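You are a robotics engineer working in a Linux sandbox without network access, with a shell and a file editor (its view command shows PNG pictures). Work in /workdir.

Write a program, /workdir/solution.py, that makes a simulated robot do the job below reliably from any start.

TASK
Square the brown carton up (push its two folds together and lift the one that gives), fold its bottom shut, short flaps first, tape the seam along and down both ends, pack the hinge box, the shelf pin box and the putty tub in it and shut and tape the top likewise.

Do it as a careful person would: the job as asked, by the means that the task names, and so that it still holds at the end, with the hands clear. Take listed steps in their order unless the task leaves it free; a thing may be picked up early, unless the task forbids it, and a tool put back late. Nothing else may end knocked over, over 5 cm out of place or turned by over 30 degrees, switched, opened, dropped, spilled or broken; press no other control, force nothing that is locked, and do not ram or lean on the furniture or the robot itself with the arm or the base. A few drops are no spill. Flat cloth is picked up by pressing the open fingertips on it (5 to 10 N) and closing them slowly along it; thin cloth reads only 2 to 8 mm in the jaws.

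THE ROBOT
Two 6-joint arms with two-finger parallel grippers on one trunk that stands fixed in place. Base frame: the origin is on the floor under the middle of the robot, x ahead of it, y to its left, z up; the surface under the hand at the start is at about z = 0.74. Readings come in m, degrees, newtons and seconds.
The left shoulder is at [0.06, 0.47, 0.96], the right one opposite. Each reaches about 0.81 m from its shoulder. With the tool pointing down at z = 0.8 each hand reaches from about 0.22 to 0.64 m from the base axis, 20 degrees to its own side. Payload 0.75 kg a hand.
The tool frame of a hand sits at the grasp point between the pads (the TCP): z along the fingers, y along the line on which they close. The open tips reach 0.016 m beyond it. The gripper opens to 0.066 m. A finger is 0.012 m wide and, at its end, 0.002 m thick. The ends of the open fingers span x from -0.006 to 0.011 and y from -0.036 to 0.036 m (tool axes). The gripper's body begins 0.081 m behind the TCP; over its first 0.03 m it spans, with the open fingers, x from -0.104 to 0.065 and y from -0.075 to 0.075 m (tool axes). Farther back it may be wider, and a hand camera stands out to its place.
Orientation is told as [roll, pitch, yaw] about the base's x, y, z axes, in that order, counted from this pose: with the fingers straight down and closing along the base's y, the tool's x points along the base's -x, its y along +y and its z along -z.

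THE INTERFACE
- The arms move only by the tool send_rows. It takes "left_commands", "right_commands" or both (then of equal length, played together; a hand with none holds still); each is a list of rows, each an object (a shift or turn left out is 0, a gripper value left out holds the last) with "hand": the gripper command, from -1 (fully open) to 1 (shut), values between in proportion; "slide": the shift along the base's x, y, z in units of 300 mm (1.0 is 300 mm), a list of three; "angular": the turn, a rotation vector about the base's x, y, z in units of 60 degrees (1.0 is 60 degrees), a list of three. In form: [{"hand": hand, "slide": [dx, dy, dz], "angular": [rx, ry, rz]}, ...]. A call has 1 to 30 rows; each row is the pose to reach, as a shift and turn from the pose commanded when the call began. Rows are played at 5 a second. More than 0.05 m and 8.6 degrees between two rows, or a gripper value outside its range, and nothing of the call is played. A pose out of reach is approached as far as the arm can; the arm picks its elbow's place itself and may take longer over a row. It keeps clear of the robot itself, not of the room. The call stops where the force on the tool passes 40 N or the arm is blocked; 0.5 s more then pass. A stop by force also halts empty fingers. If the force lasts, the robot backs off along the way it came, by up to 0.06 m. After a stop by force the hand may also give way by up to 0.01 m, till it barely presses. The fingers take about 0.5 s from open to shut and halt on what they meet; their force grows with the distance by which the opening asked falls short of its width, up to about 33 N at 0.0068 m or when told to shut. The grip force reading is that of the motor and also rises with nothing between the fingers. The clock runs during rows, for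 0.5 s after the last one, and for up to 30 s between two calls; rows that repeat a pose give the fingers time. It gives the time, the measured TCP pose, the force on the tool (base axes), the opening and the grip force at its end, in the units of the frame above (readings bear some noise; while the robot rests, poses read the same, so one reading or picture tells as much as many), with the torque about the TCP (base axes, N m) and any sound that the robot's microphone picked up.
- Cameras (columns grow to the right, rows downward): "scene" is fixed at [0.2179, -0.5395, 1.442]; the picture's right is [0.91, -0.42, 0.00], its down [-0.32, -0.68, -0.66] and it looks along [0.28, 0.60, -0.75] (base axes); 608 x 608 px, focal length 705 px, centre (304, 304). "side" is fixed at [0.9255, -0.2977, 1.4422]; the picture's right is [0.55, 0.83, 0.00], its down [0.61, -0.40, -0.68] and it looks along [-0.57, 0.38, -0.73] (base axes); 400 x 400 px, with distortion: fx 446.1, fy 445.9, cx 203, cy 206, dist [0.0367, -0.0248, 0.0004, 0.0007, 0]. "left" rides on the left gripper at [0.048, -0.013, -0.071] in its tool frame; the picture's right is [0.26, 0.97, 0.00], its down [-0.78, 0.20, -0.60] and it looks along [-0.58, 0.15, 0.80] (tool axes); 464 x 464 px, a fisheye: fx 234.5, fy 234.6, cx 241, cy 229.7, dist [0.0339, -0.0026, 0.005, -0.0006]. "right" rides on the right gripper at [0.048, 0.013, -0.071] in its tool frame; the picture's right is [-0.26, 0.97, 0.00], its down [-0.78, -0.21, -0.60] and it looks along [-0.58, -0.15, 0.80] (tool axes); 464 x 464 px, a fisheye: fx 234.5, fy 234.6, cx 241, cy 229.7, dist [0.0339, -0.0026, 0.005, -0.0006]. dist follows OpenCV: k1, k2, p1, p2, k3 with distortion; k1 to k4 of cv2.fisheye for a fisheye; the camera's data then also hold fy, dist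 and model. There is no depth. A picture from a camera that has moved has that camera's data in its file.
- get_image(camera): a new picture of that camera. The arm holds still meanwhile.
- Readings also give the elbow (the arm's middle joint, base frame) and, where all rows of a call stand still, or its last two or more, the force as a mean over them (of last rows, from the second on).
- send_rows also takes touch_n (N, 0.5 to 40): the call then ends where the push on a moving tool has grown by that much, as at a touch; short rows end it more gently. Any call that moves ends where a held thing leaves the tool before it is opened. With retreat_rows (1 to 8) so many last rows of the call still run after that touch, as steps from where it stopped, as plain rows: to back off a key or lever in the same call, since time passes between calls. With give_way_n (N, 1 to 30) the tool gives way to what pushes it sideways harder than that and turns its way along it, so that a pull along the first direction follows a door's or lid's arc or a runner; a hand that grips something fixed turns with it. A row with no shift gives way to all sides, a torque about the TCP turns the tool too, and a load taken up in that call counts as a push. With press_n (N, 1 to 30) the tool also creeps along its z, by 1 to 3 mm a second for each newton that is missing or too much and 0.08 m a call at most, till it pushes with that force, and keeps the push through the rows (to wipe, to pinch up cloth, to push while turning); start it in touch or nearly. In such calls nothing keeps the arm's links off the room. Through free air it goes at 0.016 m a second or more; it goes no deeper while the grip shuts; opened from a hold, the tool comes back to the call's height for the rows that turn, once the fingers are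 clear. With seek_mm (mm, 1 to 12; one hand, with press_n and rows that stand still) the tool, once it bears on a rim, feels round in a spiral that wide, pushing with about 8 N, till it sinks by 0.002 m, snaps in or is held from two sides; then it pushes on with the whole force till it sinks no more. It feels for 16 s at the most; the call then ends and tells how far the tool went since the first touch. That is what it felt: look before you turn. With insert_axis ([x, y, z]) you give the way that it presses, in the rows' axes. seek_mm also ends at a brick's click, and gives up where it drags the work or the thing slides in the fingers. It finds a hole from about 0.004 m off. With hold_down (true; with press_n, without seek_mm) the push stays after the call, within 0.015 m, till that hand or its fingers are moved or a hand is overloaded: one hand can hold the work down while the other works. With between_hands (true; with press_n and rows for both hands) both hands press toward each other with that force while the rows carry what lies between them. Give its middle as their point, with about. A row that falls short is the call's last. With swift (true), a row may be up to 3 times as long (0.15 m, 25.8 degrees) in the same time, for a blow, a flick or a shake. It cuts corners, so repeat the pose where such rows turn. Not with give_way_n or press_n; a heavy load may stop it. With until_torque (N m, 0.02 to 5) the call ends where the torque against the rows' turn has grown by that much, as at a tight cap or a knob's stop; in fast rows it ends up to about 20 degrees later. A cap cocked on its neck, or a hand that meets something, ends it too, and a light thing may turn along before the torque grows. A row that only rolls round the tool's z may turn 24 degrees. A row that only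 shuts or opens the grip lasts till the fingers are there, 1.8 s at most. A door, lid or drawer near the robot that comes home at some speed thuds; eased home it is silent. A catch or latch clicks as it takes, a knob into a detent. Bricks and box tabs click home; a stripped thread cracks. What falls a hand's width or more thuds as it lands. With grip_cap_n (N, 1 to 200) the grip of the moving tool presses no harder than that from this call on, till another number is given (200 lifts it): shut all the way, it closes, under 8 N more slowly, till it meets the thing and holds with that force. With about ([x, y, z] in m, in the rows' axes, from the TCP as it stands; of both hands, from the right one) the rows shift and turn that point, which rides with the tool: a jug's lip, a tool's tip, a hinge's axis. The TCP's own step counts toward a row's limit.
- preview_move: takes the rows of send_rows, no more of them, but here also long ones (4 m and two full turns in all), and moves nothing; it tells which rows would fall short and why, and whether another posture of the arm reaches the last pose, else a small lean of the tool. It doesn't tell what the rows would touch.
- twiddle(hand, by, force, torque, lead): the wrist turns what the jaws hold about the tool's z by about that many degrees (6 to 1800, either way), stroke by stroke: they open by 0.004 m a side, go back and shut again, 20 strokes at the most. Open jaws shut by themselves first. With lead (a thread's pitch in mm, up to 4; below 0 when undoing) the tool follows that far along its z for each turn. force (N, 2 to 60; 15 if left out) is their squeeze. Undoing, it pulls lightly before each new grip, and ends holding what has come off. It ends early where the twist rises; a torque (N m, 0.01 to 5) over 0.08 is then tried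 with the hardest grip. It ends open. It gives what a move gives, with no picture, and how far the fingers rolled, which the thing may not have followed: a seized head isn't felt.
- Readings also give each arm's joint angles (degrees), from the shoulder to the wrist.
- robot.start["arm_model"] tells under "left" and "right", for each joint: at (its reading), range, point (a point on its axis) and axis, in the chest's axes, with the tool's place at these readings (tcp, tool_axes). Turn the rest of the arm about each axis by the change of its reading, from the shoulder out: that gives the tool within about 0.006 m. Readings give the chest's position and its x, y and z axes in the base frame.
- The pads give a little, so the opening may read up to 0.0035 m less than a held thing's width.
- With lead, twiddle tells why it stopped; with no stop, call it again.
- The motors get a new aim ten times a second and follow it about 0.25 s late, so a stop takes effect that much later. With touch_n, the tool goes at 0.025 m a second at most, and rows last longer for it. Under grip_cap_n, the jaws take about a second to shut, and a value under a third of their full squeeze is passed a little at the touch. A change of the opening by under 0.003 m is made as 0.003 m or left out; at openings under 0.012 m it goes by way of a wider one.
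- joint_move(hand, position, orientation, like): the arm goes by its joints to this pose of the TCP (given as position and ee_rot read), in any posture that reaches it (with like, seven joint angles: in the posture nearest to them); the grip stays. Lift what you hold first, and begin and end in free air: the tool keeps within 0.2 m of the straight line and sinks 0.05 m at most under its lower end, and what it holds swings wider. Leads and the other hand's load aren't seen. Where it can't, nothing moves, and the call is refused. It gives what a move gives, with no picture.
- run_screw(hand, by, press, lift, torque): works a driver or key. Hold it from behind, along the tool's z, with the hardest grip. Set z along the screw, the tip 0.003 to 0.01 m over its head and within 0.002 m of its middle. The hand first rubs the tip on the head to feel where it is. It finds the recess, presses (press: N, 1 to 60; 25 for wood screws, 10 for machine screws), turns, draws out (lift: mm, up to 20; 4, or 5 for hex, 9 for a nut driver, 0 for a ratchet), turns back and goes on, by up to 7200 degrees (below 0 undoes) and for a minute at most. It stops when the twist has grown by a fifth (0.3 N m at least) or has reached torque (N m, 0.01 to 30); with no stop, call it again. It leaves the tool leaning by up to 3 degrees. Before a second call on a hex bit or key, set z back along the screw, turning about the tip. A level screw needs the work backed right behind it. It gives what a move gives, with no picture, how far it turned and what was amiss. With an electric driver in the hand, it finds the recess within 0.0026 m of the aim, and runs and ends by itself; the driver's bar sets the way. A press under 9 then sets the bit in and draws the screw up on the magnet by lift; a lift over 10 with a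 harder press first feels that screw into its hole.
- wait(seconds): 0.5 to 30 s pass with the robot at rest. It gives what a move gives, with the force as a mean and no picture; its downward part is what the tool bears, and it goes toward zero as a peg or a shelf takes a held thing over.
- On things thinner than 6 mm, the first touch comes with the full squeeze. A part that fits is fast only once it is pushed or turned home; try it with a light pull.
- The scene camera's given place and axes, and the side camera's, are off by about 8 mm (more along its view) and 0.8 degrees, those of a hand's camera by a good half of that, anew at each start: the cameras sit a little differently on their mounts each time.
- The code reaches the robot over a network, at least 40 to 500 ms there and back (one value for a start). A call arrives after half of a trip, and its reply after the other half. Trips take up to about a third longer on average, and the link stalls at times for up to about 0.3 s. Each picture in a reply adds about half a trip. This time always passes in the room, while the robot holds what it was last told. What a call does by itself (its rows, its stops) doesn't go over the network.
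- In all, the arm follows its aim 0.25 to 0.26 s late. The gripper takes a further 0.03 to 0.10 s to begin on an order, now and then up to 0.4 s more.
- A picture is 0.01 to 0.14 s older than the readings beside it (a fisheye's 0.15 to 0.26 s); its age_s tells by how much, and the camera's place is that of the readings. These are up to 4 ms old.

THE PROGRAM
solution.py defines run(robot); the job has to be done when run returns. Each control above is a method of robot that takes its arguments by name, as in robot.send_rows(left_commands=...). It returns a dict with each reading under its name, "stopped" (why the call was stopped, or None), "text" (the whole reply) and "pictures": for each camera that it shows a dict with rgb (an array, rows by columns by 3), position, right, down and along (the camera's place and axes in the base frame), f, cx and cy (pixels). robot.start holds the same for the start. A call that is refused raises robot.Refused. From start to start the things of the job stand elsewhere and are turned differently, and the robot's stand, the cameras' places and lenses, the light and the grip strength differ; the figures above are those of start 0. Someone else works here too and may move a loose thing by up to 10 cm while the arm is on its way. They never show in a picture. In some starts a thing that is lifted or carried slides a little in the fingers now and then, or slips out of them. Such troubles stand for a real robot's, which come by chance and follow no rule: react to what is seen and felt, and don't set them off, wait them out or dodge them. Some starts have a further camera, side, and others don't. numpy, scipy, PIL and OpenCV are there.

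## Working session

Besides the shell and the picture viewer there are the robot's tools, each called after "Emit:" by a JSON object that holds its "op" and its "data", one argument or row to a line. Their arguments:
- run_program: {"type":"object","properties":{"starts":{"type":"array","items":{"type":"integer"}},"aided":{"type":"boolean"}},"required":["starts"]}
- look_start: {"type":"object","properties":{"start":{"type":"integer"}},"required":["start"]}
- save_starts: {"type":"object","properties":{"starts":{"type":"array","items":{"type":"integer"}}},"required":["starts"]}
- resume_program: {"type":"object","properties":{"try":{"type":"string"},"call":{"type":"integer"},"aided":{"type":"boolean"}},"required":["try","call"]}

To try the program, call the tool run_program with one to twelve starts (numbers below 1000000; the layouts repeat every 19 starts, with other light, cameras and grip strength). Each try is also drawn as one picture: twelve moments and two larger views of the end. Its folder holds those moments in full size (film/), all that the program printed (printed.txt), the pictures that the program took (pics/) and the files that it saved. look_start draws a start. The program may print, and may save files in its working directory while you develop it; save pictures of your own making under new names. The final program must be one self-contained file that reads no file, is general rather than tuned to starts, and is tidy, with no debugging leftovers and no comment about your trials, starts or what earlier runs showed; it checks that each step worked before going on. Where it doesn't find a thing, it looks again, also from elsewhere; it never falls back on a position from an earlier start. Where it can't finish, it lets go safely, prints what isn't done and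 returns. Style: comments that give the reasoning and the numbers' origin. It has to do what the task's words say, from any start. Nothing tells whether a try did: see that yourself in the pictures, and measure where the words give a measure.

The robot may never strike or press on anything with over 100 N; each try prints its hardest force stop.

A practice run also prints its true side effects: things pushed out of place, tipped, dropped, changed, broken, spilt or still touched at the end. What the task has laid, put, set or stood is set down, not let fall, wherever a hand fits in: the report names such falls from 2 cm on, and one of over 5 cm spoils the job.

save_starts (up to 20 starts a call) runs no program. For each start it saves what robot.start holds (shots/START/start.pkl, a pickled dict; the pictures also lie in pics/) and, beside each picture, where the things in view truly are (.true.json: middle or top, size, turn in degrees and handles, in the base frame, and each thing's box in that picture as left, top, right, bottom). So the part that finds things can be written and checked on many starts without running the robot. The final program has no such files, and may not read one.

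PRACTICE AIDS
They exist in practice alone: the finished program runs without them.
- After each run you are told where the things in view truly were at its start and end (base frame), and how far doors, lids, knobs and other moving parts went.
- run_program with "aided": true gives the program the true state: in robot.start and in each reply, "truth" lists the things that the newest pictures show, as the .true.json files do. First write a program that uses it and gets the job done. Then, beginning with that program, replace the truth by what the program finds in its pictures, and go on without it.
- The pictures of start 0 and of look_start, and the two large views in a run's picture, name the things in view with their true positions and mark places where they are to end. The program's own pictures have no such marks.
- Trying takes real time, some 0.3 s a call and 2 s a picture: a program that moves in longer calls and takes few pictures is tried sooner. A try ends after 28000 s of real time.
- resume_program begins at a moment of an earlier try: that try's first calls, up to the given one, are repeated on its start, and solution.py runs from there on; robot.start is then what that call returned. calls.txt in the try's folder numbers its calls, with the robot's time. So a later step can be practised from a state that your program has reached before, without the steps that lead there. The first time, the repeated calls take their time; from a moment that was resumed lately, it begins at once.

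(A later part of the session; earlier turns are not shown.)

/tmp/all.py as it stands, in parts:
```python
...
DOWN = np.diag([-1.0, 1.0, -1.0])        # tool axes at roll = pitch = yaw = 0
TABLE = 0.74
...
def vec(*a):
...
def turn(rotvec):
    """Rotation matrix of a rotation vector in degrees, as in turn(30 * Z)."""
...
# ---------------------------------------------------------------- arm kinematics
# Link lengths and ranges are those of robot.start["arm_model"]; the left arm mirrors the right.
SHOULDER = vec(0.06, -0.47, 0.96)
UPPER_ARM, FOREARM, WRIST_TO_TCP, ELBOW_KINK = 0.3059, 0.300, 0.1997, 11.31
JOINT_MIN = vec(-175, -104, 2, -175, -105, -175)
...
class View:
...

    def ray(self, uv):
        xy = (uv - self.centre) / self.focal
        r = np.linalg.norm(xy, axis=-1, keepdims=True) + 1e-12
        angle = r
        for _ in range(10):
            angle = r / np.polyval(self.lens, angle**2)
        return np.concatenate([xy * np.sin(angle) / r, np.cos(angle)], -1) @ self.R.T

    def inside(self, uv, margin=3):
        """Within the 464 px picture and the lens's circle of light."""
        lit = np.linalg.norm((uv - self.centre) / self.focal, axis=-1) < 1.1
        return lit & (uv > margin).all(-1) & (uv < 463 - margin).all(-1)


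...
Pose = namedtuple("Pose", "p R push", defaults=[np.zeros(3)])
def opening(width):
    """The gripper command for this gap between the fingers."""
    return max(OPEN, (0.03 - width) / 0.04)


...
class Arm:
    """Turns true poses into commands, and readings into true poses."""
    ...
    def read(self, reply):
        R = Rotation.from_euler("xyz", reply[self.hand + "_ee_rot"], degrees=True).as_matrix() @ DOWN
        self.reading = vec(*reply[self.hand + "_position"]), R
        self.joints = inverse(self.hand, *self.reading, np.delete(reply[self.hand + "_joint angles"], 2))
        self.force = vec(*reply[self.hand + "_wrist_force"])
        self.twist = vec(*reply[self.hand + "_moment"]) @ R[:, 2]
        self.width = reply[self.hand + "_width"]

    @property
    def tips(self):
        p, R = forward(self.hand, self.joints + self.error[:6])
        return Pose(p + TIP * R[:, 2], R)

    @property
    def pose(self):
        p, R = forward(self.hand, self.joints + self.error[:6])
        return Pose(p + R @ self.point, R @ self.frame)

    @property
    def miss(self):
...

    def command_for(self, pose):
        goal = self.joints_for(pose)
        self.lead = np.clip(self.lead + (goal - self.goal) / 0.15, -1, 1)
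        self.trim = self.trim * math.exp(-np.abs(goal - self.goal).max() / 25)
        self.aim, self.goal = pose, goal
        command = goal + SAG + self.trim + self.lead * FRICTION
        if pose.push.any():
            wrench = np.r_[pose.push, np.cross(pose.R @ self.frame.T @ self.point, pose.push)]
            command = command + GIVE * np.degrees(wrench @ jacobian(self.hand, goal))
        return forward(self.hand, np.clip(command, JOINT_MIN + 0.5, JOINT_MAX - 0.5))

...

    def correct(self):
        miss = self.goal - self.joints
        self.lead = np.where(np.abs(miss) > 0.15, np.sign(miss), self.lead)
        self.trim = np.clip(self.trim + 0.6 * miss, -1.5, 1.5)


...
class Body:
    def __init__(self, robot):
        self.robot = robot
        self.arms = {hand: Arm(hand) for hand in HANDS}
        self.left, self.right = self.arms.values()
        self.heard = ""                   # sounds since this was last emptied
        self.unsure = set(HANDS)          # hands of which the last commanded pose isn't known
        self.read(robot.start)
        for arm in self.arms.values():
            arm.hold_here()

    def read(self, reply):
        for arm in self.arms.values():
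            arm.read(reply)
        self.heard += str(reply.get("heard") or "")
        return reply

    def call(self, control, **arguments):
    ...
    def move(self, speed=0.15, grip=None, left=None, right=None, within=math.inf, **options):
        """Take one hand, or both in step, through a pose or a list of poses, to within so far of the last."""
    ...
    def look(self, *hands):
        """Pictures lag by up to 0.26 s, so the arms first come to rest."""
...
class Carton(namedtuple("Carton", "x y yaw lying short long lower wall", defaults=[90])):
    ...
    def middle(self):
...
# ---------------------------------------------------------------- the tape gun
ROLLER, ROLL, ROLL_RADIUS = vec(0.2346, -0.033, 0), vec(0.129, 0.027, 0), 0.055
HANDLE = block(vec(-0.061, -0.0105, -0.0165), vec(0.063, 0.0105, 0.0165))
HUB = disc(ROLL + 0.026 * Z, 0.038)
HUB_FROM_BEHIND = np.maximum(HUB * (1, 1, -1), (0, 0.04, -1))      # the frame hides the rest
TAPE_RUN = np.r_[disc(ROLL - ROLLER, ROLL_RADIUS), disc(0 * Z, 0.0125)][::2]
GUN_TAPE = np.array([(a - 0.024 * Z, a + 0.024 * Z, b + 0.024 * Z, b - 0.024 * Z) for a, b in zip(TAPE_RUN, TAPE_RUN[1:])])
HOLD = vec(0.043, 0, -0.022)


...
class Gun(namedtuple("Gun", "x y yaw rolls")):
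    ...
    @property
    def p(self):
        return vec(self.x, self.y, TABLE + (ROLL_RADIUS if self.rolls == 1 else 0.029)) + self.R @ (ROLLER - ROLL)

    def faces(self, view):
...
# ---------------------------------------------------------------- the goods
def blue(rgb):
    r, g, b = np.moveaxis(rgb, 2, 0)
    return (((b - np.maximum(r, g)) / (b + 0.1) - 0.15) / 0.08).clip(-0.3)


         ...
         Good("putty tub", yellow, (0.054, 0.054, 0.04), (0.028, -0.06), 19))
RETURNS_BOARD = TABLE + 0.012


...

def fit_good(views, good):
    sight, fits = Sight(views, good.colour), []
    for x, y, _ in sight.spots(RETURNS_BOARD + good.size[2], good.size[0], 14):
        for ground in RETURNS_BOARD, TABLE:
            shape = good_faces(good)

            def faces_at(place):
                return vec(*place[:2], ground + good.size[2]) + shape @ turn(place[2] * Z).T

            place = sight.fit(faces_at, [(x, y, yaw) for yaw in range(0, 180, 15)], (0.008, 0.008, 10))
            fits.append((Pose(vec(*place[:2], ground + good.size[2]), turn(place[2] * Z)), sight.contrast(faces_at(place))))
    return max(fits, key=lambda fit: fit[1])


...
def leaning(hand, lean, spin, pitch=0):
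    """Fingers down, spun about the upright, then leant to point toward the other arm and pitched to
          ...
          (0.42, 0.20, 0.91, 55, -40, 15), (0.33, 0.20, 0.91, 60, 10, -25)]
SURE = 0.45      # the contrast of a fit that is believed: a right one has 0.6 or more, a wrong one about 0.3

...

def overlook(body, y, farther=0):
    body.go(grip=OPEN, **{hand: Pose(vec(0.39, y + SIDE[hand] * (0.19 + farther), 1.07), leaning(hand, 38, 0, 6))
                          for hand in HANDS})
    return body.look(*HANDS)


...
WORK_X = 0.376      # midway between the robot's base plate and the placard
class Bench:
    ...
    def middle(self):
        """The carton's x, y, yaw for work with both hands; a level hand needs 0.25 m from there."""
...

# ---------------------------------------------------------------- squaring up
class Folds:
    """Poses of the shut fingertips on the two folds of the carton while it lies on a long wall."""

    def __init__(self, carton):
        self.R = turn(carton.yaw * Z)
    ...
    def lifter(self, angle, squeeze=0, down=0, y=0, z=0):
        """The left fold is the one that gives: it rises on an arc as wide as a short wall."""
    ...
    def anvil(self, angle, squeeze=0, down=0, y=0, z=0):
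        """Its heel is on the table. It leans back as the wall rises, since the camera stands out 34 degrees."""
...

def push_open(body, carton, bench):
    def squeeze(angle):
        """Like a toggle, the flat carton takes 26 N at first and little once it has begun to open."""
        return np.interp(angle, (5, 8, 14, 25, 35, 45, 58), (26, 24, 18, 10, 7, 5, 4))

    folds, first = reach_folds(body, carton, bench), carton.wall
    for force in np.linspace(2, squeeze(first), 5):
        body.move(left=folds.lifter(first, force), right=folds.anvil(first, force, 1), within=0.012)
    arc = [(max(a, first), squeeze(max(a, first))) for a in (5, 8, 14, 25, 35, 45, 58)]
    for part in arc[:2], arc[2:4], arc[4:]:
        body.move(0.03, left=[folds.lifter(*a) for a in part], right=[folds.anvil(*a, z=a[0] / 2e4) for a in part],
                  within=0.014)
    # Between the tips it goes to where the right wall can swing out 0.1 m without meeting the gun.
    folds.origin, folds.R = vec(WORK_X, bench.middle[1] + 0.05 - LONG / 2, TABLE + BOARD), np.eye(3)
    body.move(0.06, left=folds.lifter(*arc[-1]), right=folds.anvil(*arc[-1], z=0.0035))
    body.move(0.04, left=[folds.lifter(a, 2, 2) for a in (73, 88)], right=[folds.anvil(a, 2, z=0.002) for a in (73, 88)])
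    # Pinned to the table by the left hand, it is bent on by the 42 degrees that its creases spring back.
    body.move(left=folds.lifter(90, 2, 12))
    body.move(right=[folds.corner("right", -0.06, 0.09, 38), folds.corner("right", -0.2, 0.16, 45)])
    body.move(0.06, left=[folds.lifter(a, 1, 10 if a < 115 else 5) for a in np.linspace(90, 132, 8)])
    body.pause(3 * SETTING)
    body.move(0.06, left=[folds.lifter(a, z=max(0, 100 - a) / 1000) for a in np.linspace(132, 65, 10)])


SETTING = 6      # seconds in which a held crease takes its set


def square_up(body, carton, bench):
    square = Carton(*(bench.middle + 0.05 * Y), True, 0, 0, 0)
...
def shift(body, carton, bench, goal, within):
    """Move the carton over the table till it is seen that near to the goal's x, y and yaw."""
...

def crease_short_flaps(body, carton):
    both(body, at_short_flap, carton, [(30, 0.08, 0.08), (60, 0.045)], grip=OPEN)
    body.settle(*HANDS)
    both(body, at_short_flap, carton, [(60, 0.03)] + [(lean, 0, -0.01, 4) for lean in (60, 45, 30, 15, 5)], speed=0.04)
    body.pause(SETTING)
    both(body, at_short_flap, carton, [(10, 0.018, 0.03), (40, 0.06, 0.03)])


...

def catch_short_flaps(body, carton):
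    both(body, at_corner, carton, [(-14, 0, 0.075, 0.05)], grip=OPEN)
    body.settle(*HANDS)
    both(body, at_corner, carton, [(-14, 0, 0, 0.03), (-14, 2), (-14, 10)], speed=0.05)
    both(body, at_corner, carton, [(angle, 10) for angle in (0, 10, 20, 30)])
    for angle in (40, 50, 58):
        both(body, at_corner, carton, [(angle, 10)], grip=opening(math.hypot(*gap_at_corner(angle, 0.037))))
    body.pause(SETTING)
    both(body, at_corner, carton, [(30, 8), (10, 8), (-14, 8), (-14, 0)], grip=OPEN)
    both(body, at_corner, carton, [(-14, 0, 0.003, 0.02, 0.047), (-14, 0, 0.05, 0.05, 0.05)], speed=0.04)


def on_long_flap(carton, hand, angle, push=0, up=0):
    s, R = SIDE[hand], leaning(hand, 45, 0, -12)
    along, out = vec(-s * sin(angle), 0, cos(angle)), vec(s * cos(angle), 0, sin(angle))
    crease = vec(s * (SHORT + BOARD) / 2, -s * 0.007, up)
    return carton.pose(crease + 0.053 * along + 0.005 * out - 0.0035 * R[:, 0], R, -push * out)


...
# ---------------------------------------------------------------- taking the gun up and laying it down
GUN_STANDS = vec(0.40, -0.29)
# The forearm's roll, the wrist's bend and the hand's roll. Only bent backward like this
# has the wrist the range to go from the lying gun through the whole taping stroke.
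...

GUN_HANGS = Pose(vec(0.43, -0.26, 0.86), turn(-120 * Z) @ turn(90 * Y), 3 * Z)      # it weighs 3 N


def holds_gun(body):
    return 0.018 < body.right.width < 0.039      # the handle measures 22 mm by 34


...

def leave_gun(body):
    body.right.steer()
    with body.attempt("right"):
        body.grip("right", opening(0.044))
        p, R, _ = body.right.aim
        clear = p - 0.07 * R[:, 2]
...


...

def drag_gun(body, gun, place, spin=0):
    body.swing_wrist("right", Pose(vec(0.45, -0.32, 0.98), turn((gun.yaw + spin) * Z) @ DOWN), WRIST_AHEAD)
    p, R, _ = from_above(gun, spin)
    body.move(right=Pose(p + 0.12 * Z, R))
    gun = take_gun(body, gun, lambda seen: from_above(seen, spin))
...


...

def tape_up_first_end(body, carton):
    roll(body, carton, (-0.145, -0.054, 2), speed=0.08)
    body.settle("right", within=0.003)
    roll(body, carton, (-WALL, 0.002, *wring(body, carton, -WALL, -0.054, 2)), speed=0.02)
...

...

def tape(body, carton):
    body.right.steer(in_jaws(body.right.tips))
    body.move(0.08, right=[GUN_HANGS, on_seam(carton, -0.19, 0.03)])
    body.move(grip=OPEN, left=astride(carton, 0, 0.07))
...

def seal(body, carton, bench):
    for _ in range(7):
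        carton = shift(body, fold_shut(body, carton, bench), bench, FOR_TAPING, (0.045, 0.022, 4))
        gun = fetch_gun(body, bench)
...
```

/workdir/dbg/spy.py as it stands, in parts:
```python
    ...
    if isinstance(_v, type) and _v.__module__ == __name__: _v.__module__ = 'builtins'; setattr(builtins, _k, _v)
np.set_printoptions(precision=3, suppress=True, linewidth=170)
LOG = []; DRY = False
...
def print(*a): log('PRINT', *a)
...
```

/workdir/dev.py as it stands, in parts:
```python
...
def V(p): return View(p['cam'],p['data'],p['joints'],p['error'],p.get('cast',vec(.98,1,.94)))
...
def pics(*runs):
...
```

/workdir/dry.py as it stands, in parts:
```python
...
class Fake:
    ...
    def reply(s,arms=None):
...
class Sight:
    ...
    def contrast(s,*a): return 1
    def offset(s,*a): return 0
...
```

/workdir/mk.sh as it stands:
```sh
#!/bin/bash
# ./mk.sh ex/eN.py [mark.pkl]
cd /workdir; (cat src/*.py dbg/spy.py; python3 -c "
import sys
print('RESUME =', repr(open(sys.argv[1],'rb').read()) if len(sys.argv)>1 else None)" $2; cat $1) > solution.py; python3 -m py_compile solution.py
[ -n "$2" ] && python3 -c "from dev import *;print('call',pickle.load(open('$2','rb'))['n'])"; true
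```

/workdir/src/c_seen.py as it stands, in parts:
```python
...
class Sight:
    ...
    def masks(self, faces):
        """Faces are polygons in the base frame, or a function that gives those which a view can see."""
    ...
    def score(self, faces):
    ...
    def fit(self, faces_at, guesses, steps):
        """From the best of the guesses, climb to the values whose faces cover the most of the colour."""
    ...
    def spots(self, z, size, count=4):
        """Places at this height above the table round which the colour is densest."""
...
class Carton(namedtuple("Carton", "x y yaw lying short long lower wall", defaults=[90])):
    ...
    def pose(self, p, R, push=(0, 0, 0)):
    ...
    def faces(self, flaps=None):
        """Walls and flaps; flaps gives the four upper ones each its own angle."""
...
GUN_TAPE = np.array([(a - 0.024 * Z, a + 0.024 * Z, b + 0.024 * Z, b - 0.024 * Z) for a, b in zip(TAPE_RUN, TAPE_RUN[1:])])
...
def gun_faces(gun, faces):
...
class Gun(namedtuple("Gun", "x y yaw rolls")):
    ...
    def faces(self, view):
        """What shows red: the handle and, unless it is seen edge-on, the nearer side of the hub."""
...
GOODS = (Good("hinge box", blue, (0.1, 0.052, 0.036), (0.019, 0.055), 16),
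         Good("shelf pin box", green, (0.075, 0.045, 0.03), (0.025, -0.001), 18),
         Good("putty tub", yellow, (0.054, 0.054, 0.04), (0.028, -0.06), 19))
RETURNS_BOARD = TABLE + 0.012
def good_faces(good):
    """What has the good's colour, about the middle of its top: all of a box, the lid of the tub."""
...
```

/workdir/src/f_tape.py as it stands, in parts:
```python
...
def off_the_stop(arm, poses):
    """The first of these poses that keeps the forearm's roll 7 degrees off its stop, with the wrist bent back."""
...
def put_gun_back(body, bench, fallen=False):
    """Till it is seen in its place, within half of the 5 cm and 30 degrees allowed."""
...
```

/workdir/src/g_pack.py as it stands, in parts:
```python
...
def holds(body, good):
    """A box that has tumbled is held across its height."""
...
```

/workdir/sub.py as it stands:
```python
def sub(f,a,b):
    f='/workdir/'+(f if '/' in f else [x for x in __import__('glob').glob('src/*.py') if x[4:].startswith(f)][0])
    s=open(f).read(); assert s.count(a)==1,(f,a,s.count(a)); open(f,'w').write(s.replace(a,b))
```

View /workdir/v/a.png

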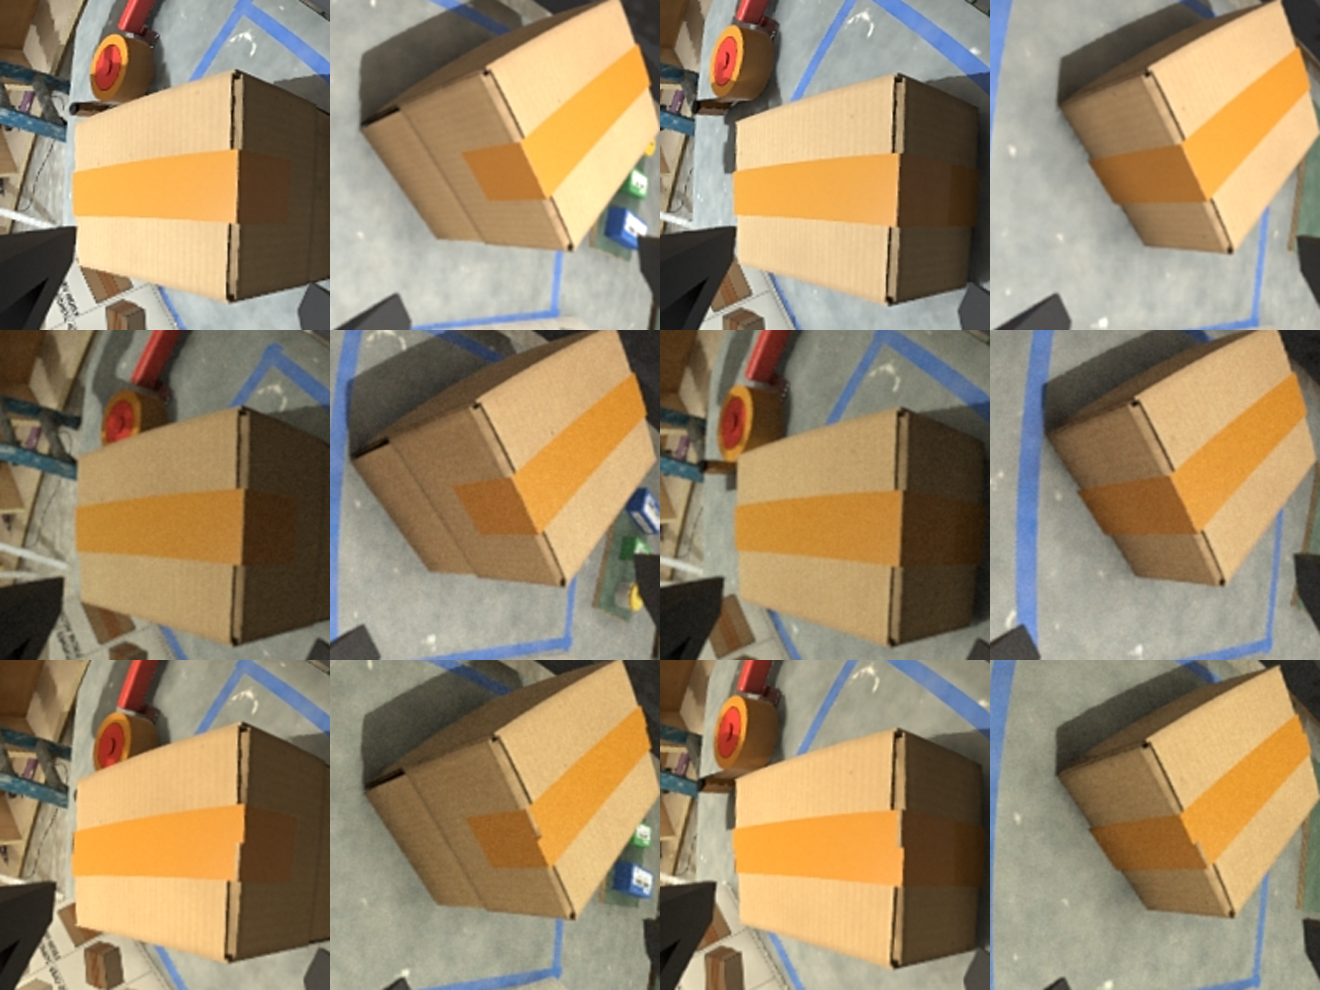

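```bash
cd /workdir && python3 - <<'E'
from sub import sub
s=open('src/a_geom.py').read()
doc='''"""Squares up a flat carton, shuts and tapes its bottom, packs three goods, and shuts and tapes its top.

The job, step by step:
 1. The hands' cameras look at the flat carton from five postures. Its outline is known, which gives both
    its place and the errors of the arms' readings; then the tape gun and the goods are found.
 2. Two fingertips push the folds together and lift the one that gives, on past square.
 3. Clasped between both hands, the carton is stood bottom up; its short, then its long flaps are creased.
 4. The left hand holds the flaps down while the right one runs the tape gun up one end, along the seam
    and down the other end, where the blade cuts the tape. The gun goes back to where it lay.
 5. The carton is turned over, the left hand sets the goods in, and the top is shut and taped likewise.

Things are found by fitting their known shapes to their colours in the hands' pictures. Every step is a loop
of look, act and look again, so what has slipped or been moved is taken up from wherever it then is.

The joints are soft and there is no force sensor. So a force is made by commanding each joint beyond its
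goal by as much as it will yield, and no push is asked for that is greater than 26 N.

Lengths are in m, angles in degrees and forces in N; places are in the base frame unless a thing's own
axes are named.
"""
'''
open('src/a_geom.py','w').write(doc+s)
sub('a_','''# Link lengths and ranges are those of robot.start["arm_model"]; the left arm mirrors the right.
''','''# Link lengths and ranges are those of robot.start["arm_model"]; the left arm mirrors the right.
# The third of the seven joint readings is always 0 and is left out here.
''')
s=open('src/b_vision.py').read()
i=s.index('    def ray(self'); j=s.index('    def inside(self'); open('src/b_vision.py','w').write(s[:i]+s[j:])
sub('c_m','''        self.force = vec(*reply[self.hand + "_wrist_force"])
''','')
sub('c_m','''        self.heard = ""                   # sounds since this was last emptied
''','')
sub('c_m','''        self.heard += str(reply.get("heard") or "")
        return reply
''','')
sub('c_m','''    """The gripper command for this gap between the fingers."""''','''    """The gripper command for this gap between the fingers: 0 gives 0.03 m, and each unit is 0.04 m."""''')
sub('c_m','''    def command_for(self, pose):
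''','''    def command_for(self, pose):
        """The TCP pose to send, so that the soft arm ends up at this true pose and exerts its push."""
''')
sub('c_m','''    def correct(self):
''','''    def correct(self):
        """Only part of the miss is added, since a joint that breaks free of its friction overshoots."""
''')
sub('c_s','''ROLLER, ROLL, ROLL_RADIUS = vec(0.2346, -0.033, 0), vec(0.129, 0.027, 0), 0.055
''','''# Its measures, from the middle of the handle: x toward the roller, y toward the roll, z up as it lies ready.
ROLLER, ROLL, ROLL_RADIUS = vec(0.2346, -0.033, 0), vec(0.129, 0.027, 0), 0.055
HOLD = vec(0.043, 0, -0.022)      # where the fingertips go
''')
sub('c_s','''TAPE_RUN = np.r_''','''# The tape is 48 mm wide and runs round the roll and the roller; this is counted from the roller.
TAPE_RUN = np.r_''')
sub('c_s','''GUN_TAPE = np.array([(a - 0.024 * Z, a + 0.024 * Z, b + 0.024 * Z, b - 0.024 * Z) for a, b in zip(TAPE_RUN, TAPE_RUN[1:])])
HOLD = vec(0.043, 0, -0.022)
''','''GUN_TAPE = np.array([(a - 0.024 * Z, a + 0.024 * Z, b + 0.024 * Z, b - 0.024 * Z)
                     for a, b in zip(TAPE_RUN, TAPE_RUN[1:])])
''')
sub('c_s','''    @property
    def R(self):
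        return turn(self.yaw * Z) @ turn(-22''','''    @property
    def R(self):
        """On edge it rests on the roll and the handle's end, which tilts it by 22 degrees."""
        return turn(self.yaw * Z) @ turn(-22''')
sub('c_s','''    def p(self):
''','''    def p(self):
        """The roller's middle."""
''')
sub('c_s','''def blue(rgb):''','''# White labels cover much of each good, so a pixel of another colour counts only a little against it.
def blue(rgb):''')
sub('c_s','''RETURNS_BOARD = TABLE + 0.012
''','''RETURNS_BOARD = TABLE + 0.012      # the top of the board on which the goods wait
''')
sub('c_s','''def fit_good(views, good):
''','''def fit_good(views, good):
    """The pose of its top, on the board or beside it, and how well that fits."""
''')
sub('d_','''SURE = 0.45      # the contrast of a fit that is believed: a right one has 0.6 or more, a wrong one about 0.3''','''SURE = 0.45      # the contrast from which a fit is believed: about half of its outline is then a colour edge''')
sub('d_','''SETTING = 6      # seconds in which a held crease takes its set


''','')
sub('d_','''# ---------------------------------------------------------------- squaring up
''','''# ---------------------------------------------------------------- squaring up
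SETTING = 6      # seconds in which a held crease takes its set


''')
sub('d_','''def overlook(body, y, farther=0):
''','''def overlook(body, y, farther=0):
    """Both hands look at the work place from its two ends, well above the standing carton's flaps."""
''')
sub('d_','''def push_open(body, carton, bench):
''','''def push_open(body, carton, bench):
    """Push the two folds together, lift the left one, and bend the carton on till it springs back to square."""
''')
sub('f_','''GUN_STANDS = vec(0.40, -0.29)
''','''GUN_STANDS = vec(0.40, -0.29)      # where it is raised: clear of the carton, the base plate and the table's edge
GUN_HANGS = Pose(vec(0.43, -0.26, 0.86), turn(-120 * Z) @ turn(90 * Y), 3 * Z)      # it weighs 3 N
''')
sub('f_','''GUN_HANGS = Pose(vec(0.43, -0.26, 0.86), turn(-120 * Z) @ turn(90 * Y), 3 * Z)      # it weighs 3 N


def holds_gun''','def holds_gun')
sub('f_','''def leave_gun(body):
''','''def leave_gun(body):
    """Open, rise clear, and bring the wrist back to the posture for work on the carton."""
''')
sub('f_','''def drag_gun(body, gun, place, spin=0):
''','''def drag_gun(body, gun, place, spin=0):
    """Over the table by its handle, to this x, y and yaw."""
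''')
sub('f_','''def tape_up_first_end(body, carton):
''','''def tape_up_first_end(body, carton):
    """Up the wall from 54 mm under the rim, in an arc over the edge, where the roller would catch, and onto the seam."""
''')
sub('f_','''def tape(body, carton):
''','''def tape(body, carton):
    """One strip from the right end to the left; the left hand's 15 N keep the light carton from sliding."""
''')
sub('f_','''def seal(body, carton, bench):
''','''def seal(body, carton, bench):
    """Tape the upper flaps, and lay another strip as long as any of the seam or its ends is seen bare."""
''')
sub('e_','''def crease_short_flaps(body, carton):
''','''def crease_short_flaps(body, carton):
    """Both are folded in to a little below level and held there; they spring back to about 55 degrees."""
''')
sub('e_','''def catch_short_flaps(body, carton):
''','''def catch_short_flaps(body, carton):
    """The long flaps would jam on the short ones' edges, so these are held down till the long ones are over them."""
''')
sub('e_','''def on_long_flap(carton, hand, angle, push=0, up=0):
''','''def on_long_flap(carton, hand, angle, push=0, up=0):
    """The shut fingertips on the outside of a long flap, 53 mm from its crease."""
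''')
for f in ('dev.py','dbg/spy.py'):
    s=open(f).read()
    add='''_rd = Arm.read
def _read(a, reply): _rd(a, reply); a.force = vec(*reply[a.hand + '_wrist_force'])
Arm.read = _read
'''
    k='np.set_printoptions'; s=s.replace(k,add+k,1); open(f,'w').write(s)
E
cat src/*.py > /tmp/all.py; awk 'length>120{print FILENAME":"FNR": "$0}' src/*.py; tail -25 /tmp/all.py
```

```text
src/c_seen.py:35:         return sum(cv2.mean(vote, mask)[0] * cv2.countNonZero(mask) for vote, mask in zip(self.votes, self.masks(faces)))
src/c_seen.py:141:             flaps[i] = max(range(0, 91, 5), key=lambda angle: sight.score(best.faces(flaps[:i] + [angle] + flaps[i + 1:]))
src/c_seen.py:219:     gun = max(fits, key=lambda fit: sight.score(fit.faces) + (fit.rolls == 1) * tape_sight.score(gun_faces(fit, GUN_TAPE)))
src/c_seen.py:236:     pivot, slid, deeper = hold = sight.fit(faces, product(range(-20, 21, 4), [0.004], (-0.02, 0, 0.01)), (3, 0.005, 0.005))
src/c_seen.py:285:             fits.append((Pose(vec(*place[:2], ground + good.size[2]), turn(place[2] * Z)), sight.contrast(faces_at(place))))
src/d_task.py:190:     body.move(0.04, left=[folds.lifter(a, 2, 2) for a in (73, 88)], right=[folds.anvil(a, 2, z=0.002) for a in (73, 88)])
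src/d_task.py:298:         up = [(start + (k, k, min(1, 0.15 + 1.8 * k)) * (top - start), (1 - k) * carton.yaw) for k in np.linspace(0, 1, 7)]
src/f_tape.py:17:                                    gun.R @ turn(lean * X) @ turn(8 * Y) @ turn(180 * Z) @ DOWN) for lean in range(4, 18)])
src/f_tape.py:196:     """Up the wall from 54 mm under the rim, in an arc over the edge, where the roller would catch, and onto the seam."""
src/g_pack.py:16:     return carton.pose(vec(np.interp(z, (0.035, 0.075), (x, x - 0.016)), y, z), leaning("left", -280 * y, 0, -good.pitch))
src/g_pack.py:34:     if not holds(body, good) or Sight(body.look("left"), good.colour).offset(top.p + good_faces(good) @ top.R.T) > 0.014:
src/g_pack.py:65:     sight = Sight(body.look("left"), lambda rgb: good.colour(rgb / rgb.max(2, keepdims=True).clip(0.2)))      # in the shade
    except (Unfinished, Hindered) as reason:
        print(f"Gave up, as {reason}. Not done:", "; ".join(to_do))
    body.right.steer()
    body.withdraw(*HANDS)


def job(body):
    """Yields after each of the task's steps."""
    carton, bench = survey(body), Bench(body)
    carton = square_up(body, carton, bench)
    yield
    carton = tip_over(body, carton, bench)
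    carton = fold_shut(body, carton, bench)
    yield
    carton = seal(body, carton, bench)
    yield
    for _ in range(2):
        carton = tip_over(body, carton, bench)
    for good in GOODS:
        carton = pack(body, carton, bench, good)
        yield
    carton = fold_shut(body, carton, bench)
    yield
    seal(body, carton, bench)
    yield
```

```bash
cd /workdir && python3 - <<'E'
from sub import sub
sub('c_s','''        return sum(cv2.mean(vote, mask)[0] * cv2.countNonZero(mask) for vote, mask in zip(self.votes, self.masks(faces)))
''','''        return sum(cv2.mean(vote, mask)[0] * cv2.countNonZero(mask)
                   for vote, mask in zip(self.votes, self.masks(faces)))
''')
sub('c_s','''            flaps[i] = max(range(0, 91, 5), key=lambda angle: sight.score(best.faces(flaps[:i] + [angle] + flaps[i + 1:]))
                           - 4 * abs(angle - flaps[i]))
''','''            scores = {angle: sight.score(best.faces(flaps[:i] + [angle] + flaps[i + 1:])) - 4 * abs(angle - flaps[i])
                      for angle in range(0, 91, 5)}
            flaps[i] = max(scores, key=scores.get)
''')
sub('c_s','''    gun = max(fits, key=lambda fit: sight.score(fit.faces) + (fit.rolls == 1) * tape_sight.score(gun_faces(fit, GUN_TAPE)))
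''','''    gun = max(fits, key=lambda fit: sight.score(fit.faces)
              + (tape_sight.score(gun_faces(fit, GUN_TAPE)) if fit.rolls == 1 else 0))
''')
sub('c_s','''    sight = Sight([view], amber)
    pivot, slid, deeper = hold = sight.fit(faces, product(range(-20, 21, 4), [0.004], (-0.02, 0, 0.01)), (3, 0.005, 0.005))
''','''    sight, guesses = Sight([view], amber), product(range(-20, 21, 4), [0.004], (-0.02, 0, 0.01))
    pivot, slid, deeper = hold = sight.fit(faces, guesses, (3, 0.005, 0.005))
''')
sub('c_s','''    sight, fits = Sight(views, good.colour), []
    for x, y, _ in sight.spots(RETURNS_BOARD + good.size[2], good.size[0], 14):
        for ground in RETURNS_BOARD, TABLE:
            shape = good_faces(good)

            def faces_at(place):
                return vec(*place[:2], ground + good.size[2]) + shape @ turn(place[2] * Z).T

            place = sight.fit(faces_at, [(x, y, yaw) for yaw in range(0, 180, 15)], (0.008, 0.008, 10))
            fits.append((Pose(vec(*place[:2], ground + good.size[2]), turn(place[2] * Z)), sight.contrast(faces_at(place))))
''','''    sight, shape, fits = Sight(views, good.colour), good_faces(good), []
    for x, y, _ in sight.spots(RETURNS_BOARD + good.size[2], good.size[0], 14):
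        for z in RETURNS_BOARD + good.size[2], TABLE + good.size[2]:
            def faces_at(place):
                return vec(*place[:2], z) + shape @ turn(place[2] * Z).T

            place = sight.fit(faces_at, [(x, y, yaw) for yaw in range(0, 180, 15)], (0.008, 0.008, 10))
            fits.append((Pose(vec(*place[:2], z), turn(place[2] * Z)), sight.contrast(faces_at(place))))
''')
sub('d_','''    body.move(0.04, left=[folds.lifter(a, 2, 2) for a in (73, 88)], right=[folds.anvil(a, 2, z=0.002) for a in (73, 88)])
''','''    body.move(0.04, left=[folds.lifter(a, 2, 2) for a in (73, 88)],
              right=[folds.anvil(a, 2, z=0.002) for a in (73, 88)])
''')
sub('d_','''        up = [(start + (k, k, min(1, 0.15 + 1.8 * k)) * (top - start), (1 - k) * carton.yaw) for k in np.linspace(0, 1, 7)]
''','''        up = [(start + (k, k, min(1, 0.15 + 1.8 * k)) * (top - start), (1 - k) * carton.yaw)
              for k in np.linspace(0, 1, 7)]
''')
sub('f_','''    return off_the_stop(arm, [Pose(gun.p + gun.R @ (HOLD - ROLLER),
                                   gun.R @ turn(lean * X) @ turn(8 * Y) @ turn(180 * Z) @ DOWN) for lean in range(4, 18)])
''','''    p, R = gun.p + gun.R @ (HOLD - ROLLER), turn(8 * Y) @ turn(180 * Z) @ DOWN
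    return off_the_stop(arm, [Pose(p, gun.R @ turn(lean * X) @ R) for lean in range(4, 18)])
''')
sub('f_','''    """Up the wall from 54 mm under the rim, in an arc over the edge, where the roller would catch, and onto the seam."""
''','''    """Up the wall from 54 mm under the rim, round the edge, where the roller would catch, and onto the seam."""
''')
sub('g_','''    return carton.pose(vec(np.interp(z, (0.035, 0.075), (x, x - 0.016)), y, z), leaning("left", -280 * y, 0, -good.pitch))
''','''    x -= np.interp(z, (0.035, 0.075), (0, 0.016))
    return carton.pose(vec(x, y, z), leaning("left", -280 * y, 0, -good.pitch))
''')
sub('g_','''    if not holds(body, good) or Sight(body.look("left"), good.colour).offset(top.p + good_faces(good) @ top.R.T) > 0.014:
''','''    off_centre = Sight(body.look("left"), good.colour).offset(top.p + good_faces(good) @ top.R.T)
    if not holds(body, good) or off_centre > 0.014:
''')
sub('g_','''    sight = Sight(body.look("left"), lambda rgb: good.colour(rgb / rgb.max(2, keepdims=True).clip(0.2)))      # in the shade
''','''    # Each pixel is brightened, as it is shady in there.
    sight = Sight(body.look("left"), lambda rgb: good.colour(rgb / rgb.max(2, keepdims=True).clip(0.2)))
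''')
sub('f_','''        with suppress(Unfinished):      # only a next stroke depends on this
            if fallen:      # the gripper needs 0.1 m of room round the handle
                carton = shift(body, carton, bench, vec(WORK_X, 0.07, 0), (0.04, 0.02, 15))
            put_gun_back(body, bench, fallen)
''','''        try:
            if fallen:      # the gripper needs 0.1 m of room round the handle
                carton = shift(body, carton, bench, vec(WORK_X, 0.07, 0), (0.04, 0.02, 15))
            put_gun_back(body, bench, fallen)
        except Unfinished as reason:      # only a further strip depends on this
            print("Not done: put the tape gun back, as", reason)
''')
E
grep -h 'offset pick_up' runs/06[5-9]*/log.txt runs/07*/log.txt | awk '{print $NF}' | sort -n | tr '\n' ' '; cat > t46.py <<'E'
from dev import *
A=pics(*sys.argv[1:]); R={g.name:[] for g in GOODS}
for (D,a),(_,b) in zip(A,A[1:]):
    if 'pick_up:2' in a['tag'] and 'pick_up:1' in b['tag']:
        g=min(GOODS,key=lambda g:np.linalg.norm(vec(*b['truth'][g.name]['centre'])-b['poses']['left'].p))
        top,q=fit_good([V(a)],g); R[g.name].append(round(1000*Sight([V(b)],g.colour).offset(top.p+good_faces(g)@top.R.T)))
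for k,v in R.items(): print(k,sorted(v))
E
python3 t46.py 066 067 069 070; ./mk.sh ex/none.py; python3 dry.py | tail -2
```

```text
hinge box [0, 0, 1, 1, 1, 1, 1, 1, 1, 1, 1, 1, 1, 1, 1, 2, 2, 2, 2, 2, 2, 2, 2, 2, 2, 2, 3, 3, 3, 3, 3, 4, 5]
shelf pin box [0, 1, 1, 1, 1, 1, 1, 1, 2, 2, 2, 2, 2, 2, 2, 2, 2, 2, 2, 2, 2, 2, 3, 3, 3, 3, 3, 3, 4, 4, 4, 4, 5]
putty tub [0, 0, 1, 1, 1, 1, 1, 1, 1, 1, 1, 1, 1, 1, 1, 2, 2, 2, 2, 2, 2, 2, 2, 2, 2, 2, 2, 2, 3, 3, 4]
[1] EXC TypeError("'NoneType' object is not subscriptable") ['run:1590', 'job:1600', 'survey:90', 'move:456', 'jump:440', 'call:424']
time 4 calls 1
```

```bash
cd /workdir && python3 - <<'E'
from sub import sub
sub('c_m','''            reply = self.read(control(**arguments))
''','''            reply = control(**arguments)
            self.read(reply)
''')
E
./mk.sh ex/none.py; python3 dry.py | tail -2; python3 t39.py 1 070_start34 | cut -c1-200; echo; python3 t33.py 070_start34 | tail -3 | cut -c1-200
cat > final.sh <<'E'
#!/bin/bash
cd /workdir; cat src/*.py > solution.py; python3 -m py_compile solution.py; md5sum solution.py
E
chmod +x final.sh; ./final.sh; cp -r src src_071; grep -n -i 'truth\|pickle\|open(\|trial\|start [0-9]' solution.py
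```

```text
Done: tape the top
time 718 calls 255
20 q [0.63 0.7  0.76] err [3.  4.2 6. ]

7 median q 0.81 time 0.1
26435963bd918293dae711349f56b272  solution.py
986:def push_open(body, carton, bench):
1017:            push_open(body, carton._replace(wall=carton.wall if carton.wall > 6 else FLAT), bench)
```

Emit:
{"op": "run_program", "data": {
  "starts": [40,41,42,43,44,45,46,47,48,49]
}}

```text
start 40: the program ran to its end; ended at 882 s after 447 calls; force stops 0; side effects: none; picture: runs/071_start40/film.png
truly, at the start (base frame, m): brown carton middle [0.38, -0.045, 0.742], turned 90.0 degrees; hinge box middle [0.448, 0.367, 0.77], turned -98.0 degrees; brown carton inside top [0.425, -0.045, 0.818], turned 90.0 degrees; shelf pin box middle [0.358, 0.373, 0.767], turned -90.0 degrees; putty tub middle [0.274, 0.379, 0.772], turned -94.0 degrees; returns board middle [0.363, 0.373, 0.746], turned -94.0 degrees; brown carton right wall middle [0.38, 0.14, 0.744], turned to 2.0 degrees (shut 90.0, open 0.0); brown carton right bottom flap middle [0.465, 0.14, 0.744], turned to -0.0 degrees (shut 90.0, open 0.0); brown carton left top flap middle [0.295, -0.08, 0.748], turned to 0.0 degrees (shut 90.0, open 0.0); brown carton back wall middle [0.38, 0.105, 0.751], turned to 178.0 degrees (shut 90.0, open 0.0); brown carton front top flap middle [0.291, -0.045, 0.742], turned to 0.0 degrees (shut 90.0, open 0.0); brown carton right top flap middle [0.295, 0.14, 0.744], turned to -0.0 degrees (shut 90.0, open 0.0); brown carton back bottom flap middle [0.469, 0.105, 0.751], turned to 0.0 degrees (shut 90.0, open 0.0); brown carton left wall middle [0.38, -0.08, 0.748], turned to 2.0 degrees (shut 90.0, open 0.0); brown carton back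 top flap middle [0.291, 0.105, 0.751], turned to 0.0 degrees (shut 90.0, open 0.0); brown carton left bottom flap middle [0.465, -0.08, 0.748], turned to 0.0 degrees (shut 90.0, open 0.0)
truly, at the end (base frame, m): brown carton middle [0.316, -0.068, 0.792], turned 133.0 degrees; hinge box middle [0.344, 0.036, 0.765], turned 47.0 degrees; brown carton inside top [0.372, -0.016, 0.748], turned 133.0 degrees; shelf pin box middle [0.39, -0.005, 0.758], turned 43.0 degrees; putty tub middle [0.441, -0.048, 0.767], turned 6.0 degrees; brown carton right top flap middle [0.322, 0.038, 0.839], turned to 89.9 degrees (shut 90.0, open 0.0); brown carton right wall middle [0.296, 0.066, 0.792], turned to 89.6 degrees (shut 90.0, open 0.0); brown carton back top flap middle [0.4, 0.011, 0.843], turned to 90.2 degrees (shut 90.0, open 0.0); brown carton front top flap middle [0.344, -0.042, 0.843], turned to 90.2 degrees (shut 90.0, open 0.0); red tape gun middle [0.361, -0.259, 0.769], turned 7.0 degrees; brown carton back wall middle [0.428, 0.037, 0.792], turned to 90.4 degrees (shut 90.0, open 0.0); brown carton left top flap middle [0.422, -0.069, 0.839], turned to 89.9 degrees (shut 90.0, open 0.0); returns board middle [0.363, 0.373, 0.746], turned -94.0 degrees; brown carton left wall middle [0.449, -0.097, 0.792], turned to 89.6 degrees (shut 90.0, open 0.0); brown carton back bottom flap middle [0.4, 0.011, 0.742], turned to 90.0 degrees (shut 90.0, open 0.0); brown carton front bottom flap middle [0.344, -0.042, 0.742], turned to 90.0 degrees (shut 90.0, open 0.0)
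truly, parts that move: brown carton right wall turns from 90 (shut) to 0 (open) degrees: 2 at the start, 2 to 91.9 on the way, 89.6 at the end; brown carton right bottom flap turns from 90 (shut) to 0 (open) degrees: -0 at the start, -0 to 99.1 on the way, 89.7 at the end; brown carton left top flap turns from 90 (shut) to 0 (open) degrees: 0 at the start, 0 to 99.8 on the way, 89.9 at the end; brown carton back wall turns from 90 (shut) to 0 (open) degrees: 178 at the start, 45.4 to 178 on the way, 90.4 at the end; brown carton front top flap turns from 90 (shut) to 0 (open) degrees: 0 at the start, -0.8 to 90.3 on the way, 90.2 at the end; brown carton right top flap turns from 90 (shut) to 0 (open) degrees: -0 at the start, -0 to 97.6 on the way, 89.9 at the end; brown carton back bottom flap turns from 90 (shut) to 0 (open) degrees: 0 at the start, 0 to 90.3 on the way, 90 at the end; brown carton left wall turns from 90 (shut) to 0 (open) degrees: 2 at the start, 2 to 134.6 on the way, 89.6 at the end
Done: square the carton up
Done: fold the bottom shut
Done: tape the bottom
Done: pack the hinge box
Done: pack the shelf pin box
Done: pack the putty tub
Done: fold the top shut
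Done: tape the top

start 41: the program ran to its end; ended at 842 s after 450 calls; force stops 0; side effects: none; picture: runs/071_start41/film.png
truly, at the start (base frame, m): brown carton middle [0.35, -0.074, 0.742], turned 83.0 degrees; hinge box middle [0.467, 0.405, 0.77], turned -76.0 degrees; brown carton inside top [0.394, -0.08, 0.818], turned 83.0 degrees; shelf pin box middle [0.381, 0.378, 0.767], turned -68.0 degrees; putty tub middle [0.3, 0.353, 0.772], turned -73.0 degrees; brown carton left wall middle [0.346, -0.109, 0.748], turned to 2.0 degrees (shut 90.0, open 0.0); brown carton left top flap middle [0.262, -0.099, 0.748], turned to 0.0 degrees (shut 90.0, open 0.0); brown carton left bottom flap middle [0.43, -0.119, 0.748], turned to 0.0 degrees (shut 90.0, open 0.0); returns board middle [0.386, 0.379, 0.746], turned -73.0 degrees; brown carton front top flap middle [0.262, -0.064, 0.742], turned to 0.0 degrees (shut 90.0, open 0.0); brown carton front bottom flap middle [0.438, -0.085, 0.742], turned to 0.0 degrees (shut 90.0, open 0.0); brown carton back wall middle [0.368, 0.075, 0.751], turned to 178.0 degrees (shut 90.0, open 0.0); brown carton back top flap middle [0.279, 0.085, 0.751], turned to 0.0 degrees (shut 90.0, open 0.0); brown carton back bottom flap middle [0.456, 0.064, 0.751], turned to 0.0 degrees (shut 90.0, open 0.0); brown carton right wall middle [0.372, 0.11, 0.744], turned to 2.0 degrees (shut 90.0, open 0.0); red tape gun middle [0.386, -0.295, 0.769], turned 10.0 degrees
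truly, at the end (base frame, m): brown carton middle [0.321, -0.062, 0.792], turned 133.0 degrees; brown carton inside top [0.377, -0.01, 0.748], turned 133.0 degrees; shelf pin box middle [0.399, 0.01, 0.758], turned 43.0 degrees; putty tub middle [0.446, -0.036, 0.767], turned 33.0 degrees; brown carton right top flap middle [0.327, 0.044, 0.839], turned to 89.9 degrees (shut 90.0, open 0.0); brown carton right wall middle [0.301, 0.072, 0.792], turned to 89.8 degrees (shut 90.0, open 0.0); brown carton back top flap middle [0.406, 0.017, 0.843], turned to 90.2 degrees (shut 90.0, open 0.0); brown carton front top flap middle [0.349, -0.036, 0.843], turned to 90.2 degrees (shut 90.0, open 0.0); red tape gun middle [0.38, -0.299, 0.769], turned 10.0 degrees; brown carton back wall middle [0.433, 0.043, 0.792], turned to 90.2 degrees (shut 90.0, open 0.0); brown carton left top flap middle [0.428, -0.063, 0.839], turned to 89.9 degrees (shut 90.0, open 0.0); returns board middle [0.386, 0.379, 0.746], turned -73.0 degrees; brown carton left wall middle [0.454, -0.091, 0.792], turned to 89.8 degrees (shut 90.0, open 0.0); brown carton back bottom flap middle [0.405, 0.017, 0.742], turned to 90.0 degrees (shut 90.0, open 0.0); brown carton front bottom flap middle [0.349, -0.036, 0.742], turned to 90.0 degrees (shut 90.0, open 0.0); brown carton left bottom flap middle [0.428, -0.063, 0.745], turned to 89.7 degrees (shut 90.0, open 0.0)
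truly, parts that move: brown carton left wall turns from 90 (shut) to 0 (open) degrees: 2 at the start, 2 to 134.6 on the way, 89.8 at the end; brown carton left top flap turns from 90 (shut) to 0 (open) degrees: 0 at the start, 0 to 100.4 on the way, 89.9 at the end; brown carton left bottom flap turns from 90 (shut) to 0 (open) degrees: 0 at the start, 0 to 100.9 on the way, 89.7 at the end; brown carton front top flap turns from 90 (shut) to 0 (open) degrees: 0 at the start, -0.5 to 90.3 on the way, 90.2 at the end; brown carton front bottom flap turns from 90 (shut) to 0 (open) degrees: 0 at the start, -1.5 to 90.3 on the way, 90 at the end; brown carton back wall turns from 90 (shut) to 0 (open) degrees: 178 at the start, 45.4 to 178 on the way, 90.2 at the end; brown carton back top flap turns from 90 (shut) to 0 (open) degrees: 0 at the start, -3.6 to 90.3 on the way, 90.2 at the end; brown carton back bottom flap turns from 90 (shut) to 0 (open) degrees: 0 at the start, -1.5 to 90.3 on the way, 90 at the end
Done: square the carton up
Done: fold the bottom shut
Done: tape the bottom
Done: pack the hinge box
Done: pack the shelf pin box
Done: pack the putty tub
Done: fold the top shut
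Done: tape the top

start 42: the program ran to its end; ended at 830 s after 427 calls; force stops 0; side effects: none; picture: runs/071_start42/film.png
truly, at the start (base frame, m): brown carton middle [0.38, -0.045, 0.742], turned 90.0 degrees; hinge box middle [0.352, 0.356, 0.77], turned 107.0 degrees; brown carton inside top [0.425, -0.045, 0.818], turned 90.0 degrees; shelf pin box middle [0.436, 0.388, 0.767], turned 116.0 degrees; putty tub middle [0.515, 0.419, 0.772], turned 111.0 degrees; returns board middle [0.431, 0.386, 0.746], turned 111.0 degrees; brown carton left top flap middle [0.295, -0.08, 0.748], turned to 0.0 degrees (shut 90.0, open 0.0); brown carton front top flap middle [0.291, -0.045, 0.742], turned to 0.0 degrees (shut 90.0, open 0.0); brown carton left wall middle [0.38, -0.08, 0.748], turned to 2.0 degrees (shut 90.0, open 0.0); brown carton back top flap middle [0.291, 0.105, 0.751], turned to 0.0 degrees (shut 90.0, open 0.0); brown carton back wall middle [0.38, 0.105, 0.751], turned to 178.0 degrees (shut 90.0, open 0.0); brown carton right top flap middle [0.295, 0.14, 0.744], turned to -0.0 degrees (shut 90.0, open 0.0); brown carton left bottom flap middle [0.465, -0.08, 0.748], turned to 0.0 degrees (shut 90.0, open 0.0); brown carton right wall middle [0.38, 0.14, 0.744], turned to 2.0 degrees (shut 90.0, open 0.0); brown carton front bottom flap middle [0.469, -0.045, 0.742], turned to 0.0 degrees (shut 90.0, open 0.0); brown carton right bottom flap middle [0.465, 0.14, 0.744], turned to -0.0 degrees (shut 90.0, open 0.0)
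truly, at the end (base frame, m): brown carton middle [0.325, -0.069, 0.792], turned 133.0 degrees; hinge box middle [0.351, 0.039, 0.765], turned -132.0 degrees; brown carton inside top [0.381, -0.016, 0.748], turned 133.0 degrees; shelf pin box middle [0.397, 0.001, 0.758], turned -136.0 degrees; putty tub middle [0.447, -0.046, 0.767], turned -146.0 degrees; brown carton right top flap middle [0.329, 0.041, 0.839], turned to 89.9 degrees (shut 90.0, open 0.0); brown carton right wall middle [0.302, 0.067, 0.792], turned to 87.7 degrees (shut 90.0, open 0.0); brown carton back top flap middle [0.405, 0.014, 0.843], turned to 90.2 degrees (shut 90.0, open 0.0); red tape gun middle [0.391, -0.306, 0.769], turned 15.0 degrees; brown carton front top flap middle [0.353, -0.043, 0.843], turned to 90.2 degrees (shut 90.0, open 0.0); brown carton back wall middle [0.433, 0.04, 0.792], turned to 92.3 degrees (shut 90.0, open 0.0); brown carton left top flap middle [0.428, -0.069, 0.839], turned to 89.9 degrees (shut 90.0, open 0.0); brown carton left wall middle [0.455, -0.096, 0.792], turned to 87.7 degrees (shut 90.0, open 0.0); brown carton back bottom flap middle [0.405, 0.014, 0.742], turned to 90.0 degrees (shut 90.0, open 0.0); brown carton front bottom flap middle [0.353, -0.043, 0.742], turned to 90.0 degrees (shut 90.0, open 0.0); returns board middle [0.431, 0.386, 0.746], turned 111.0 degrees
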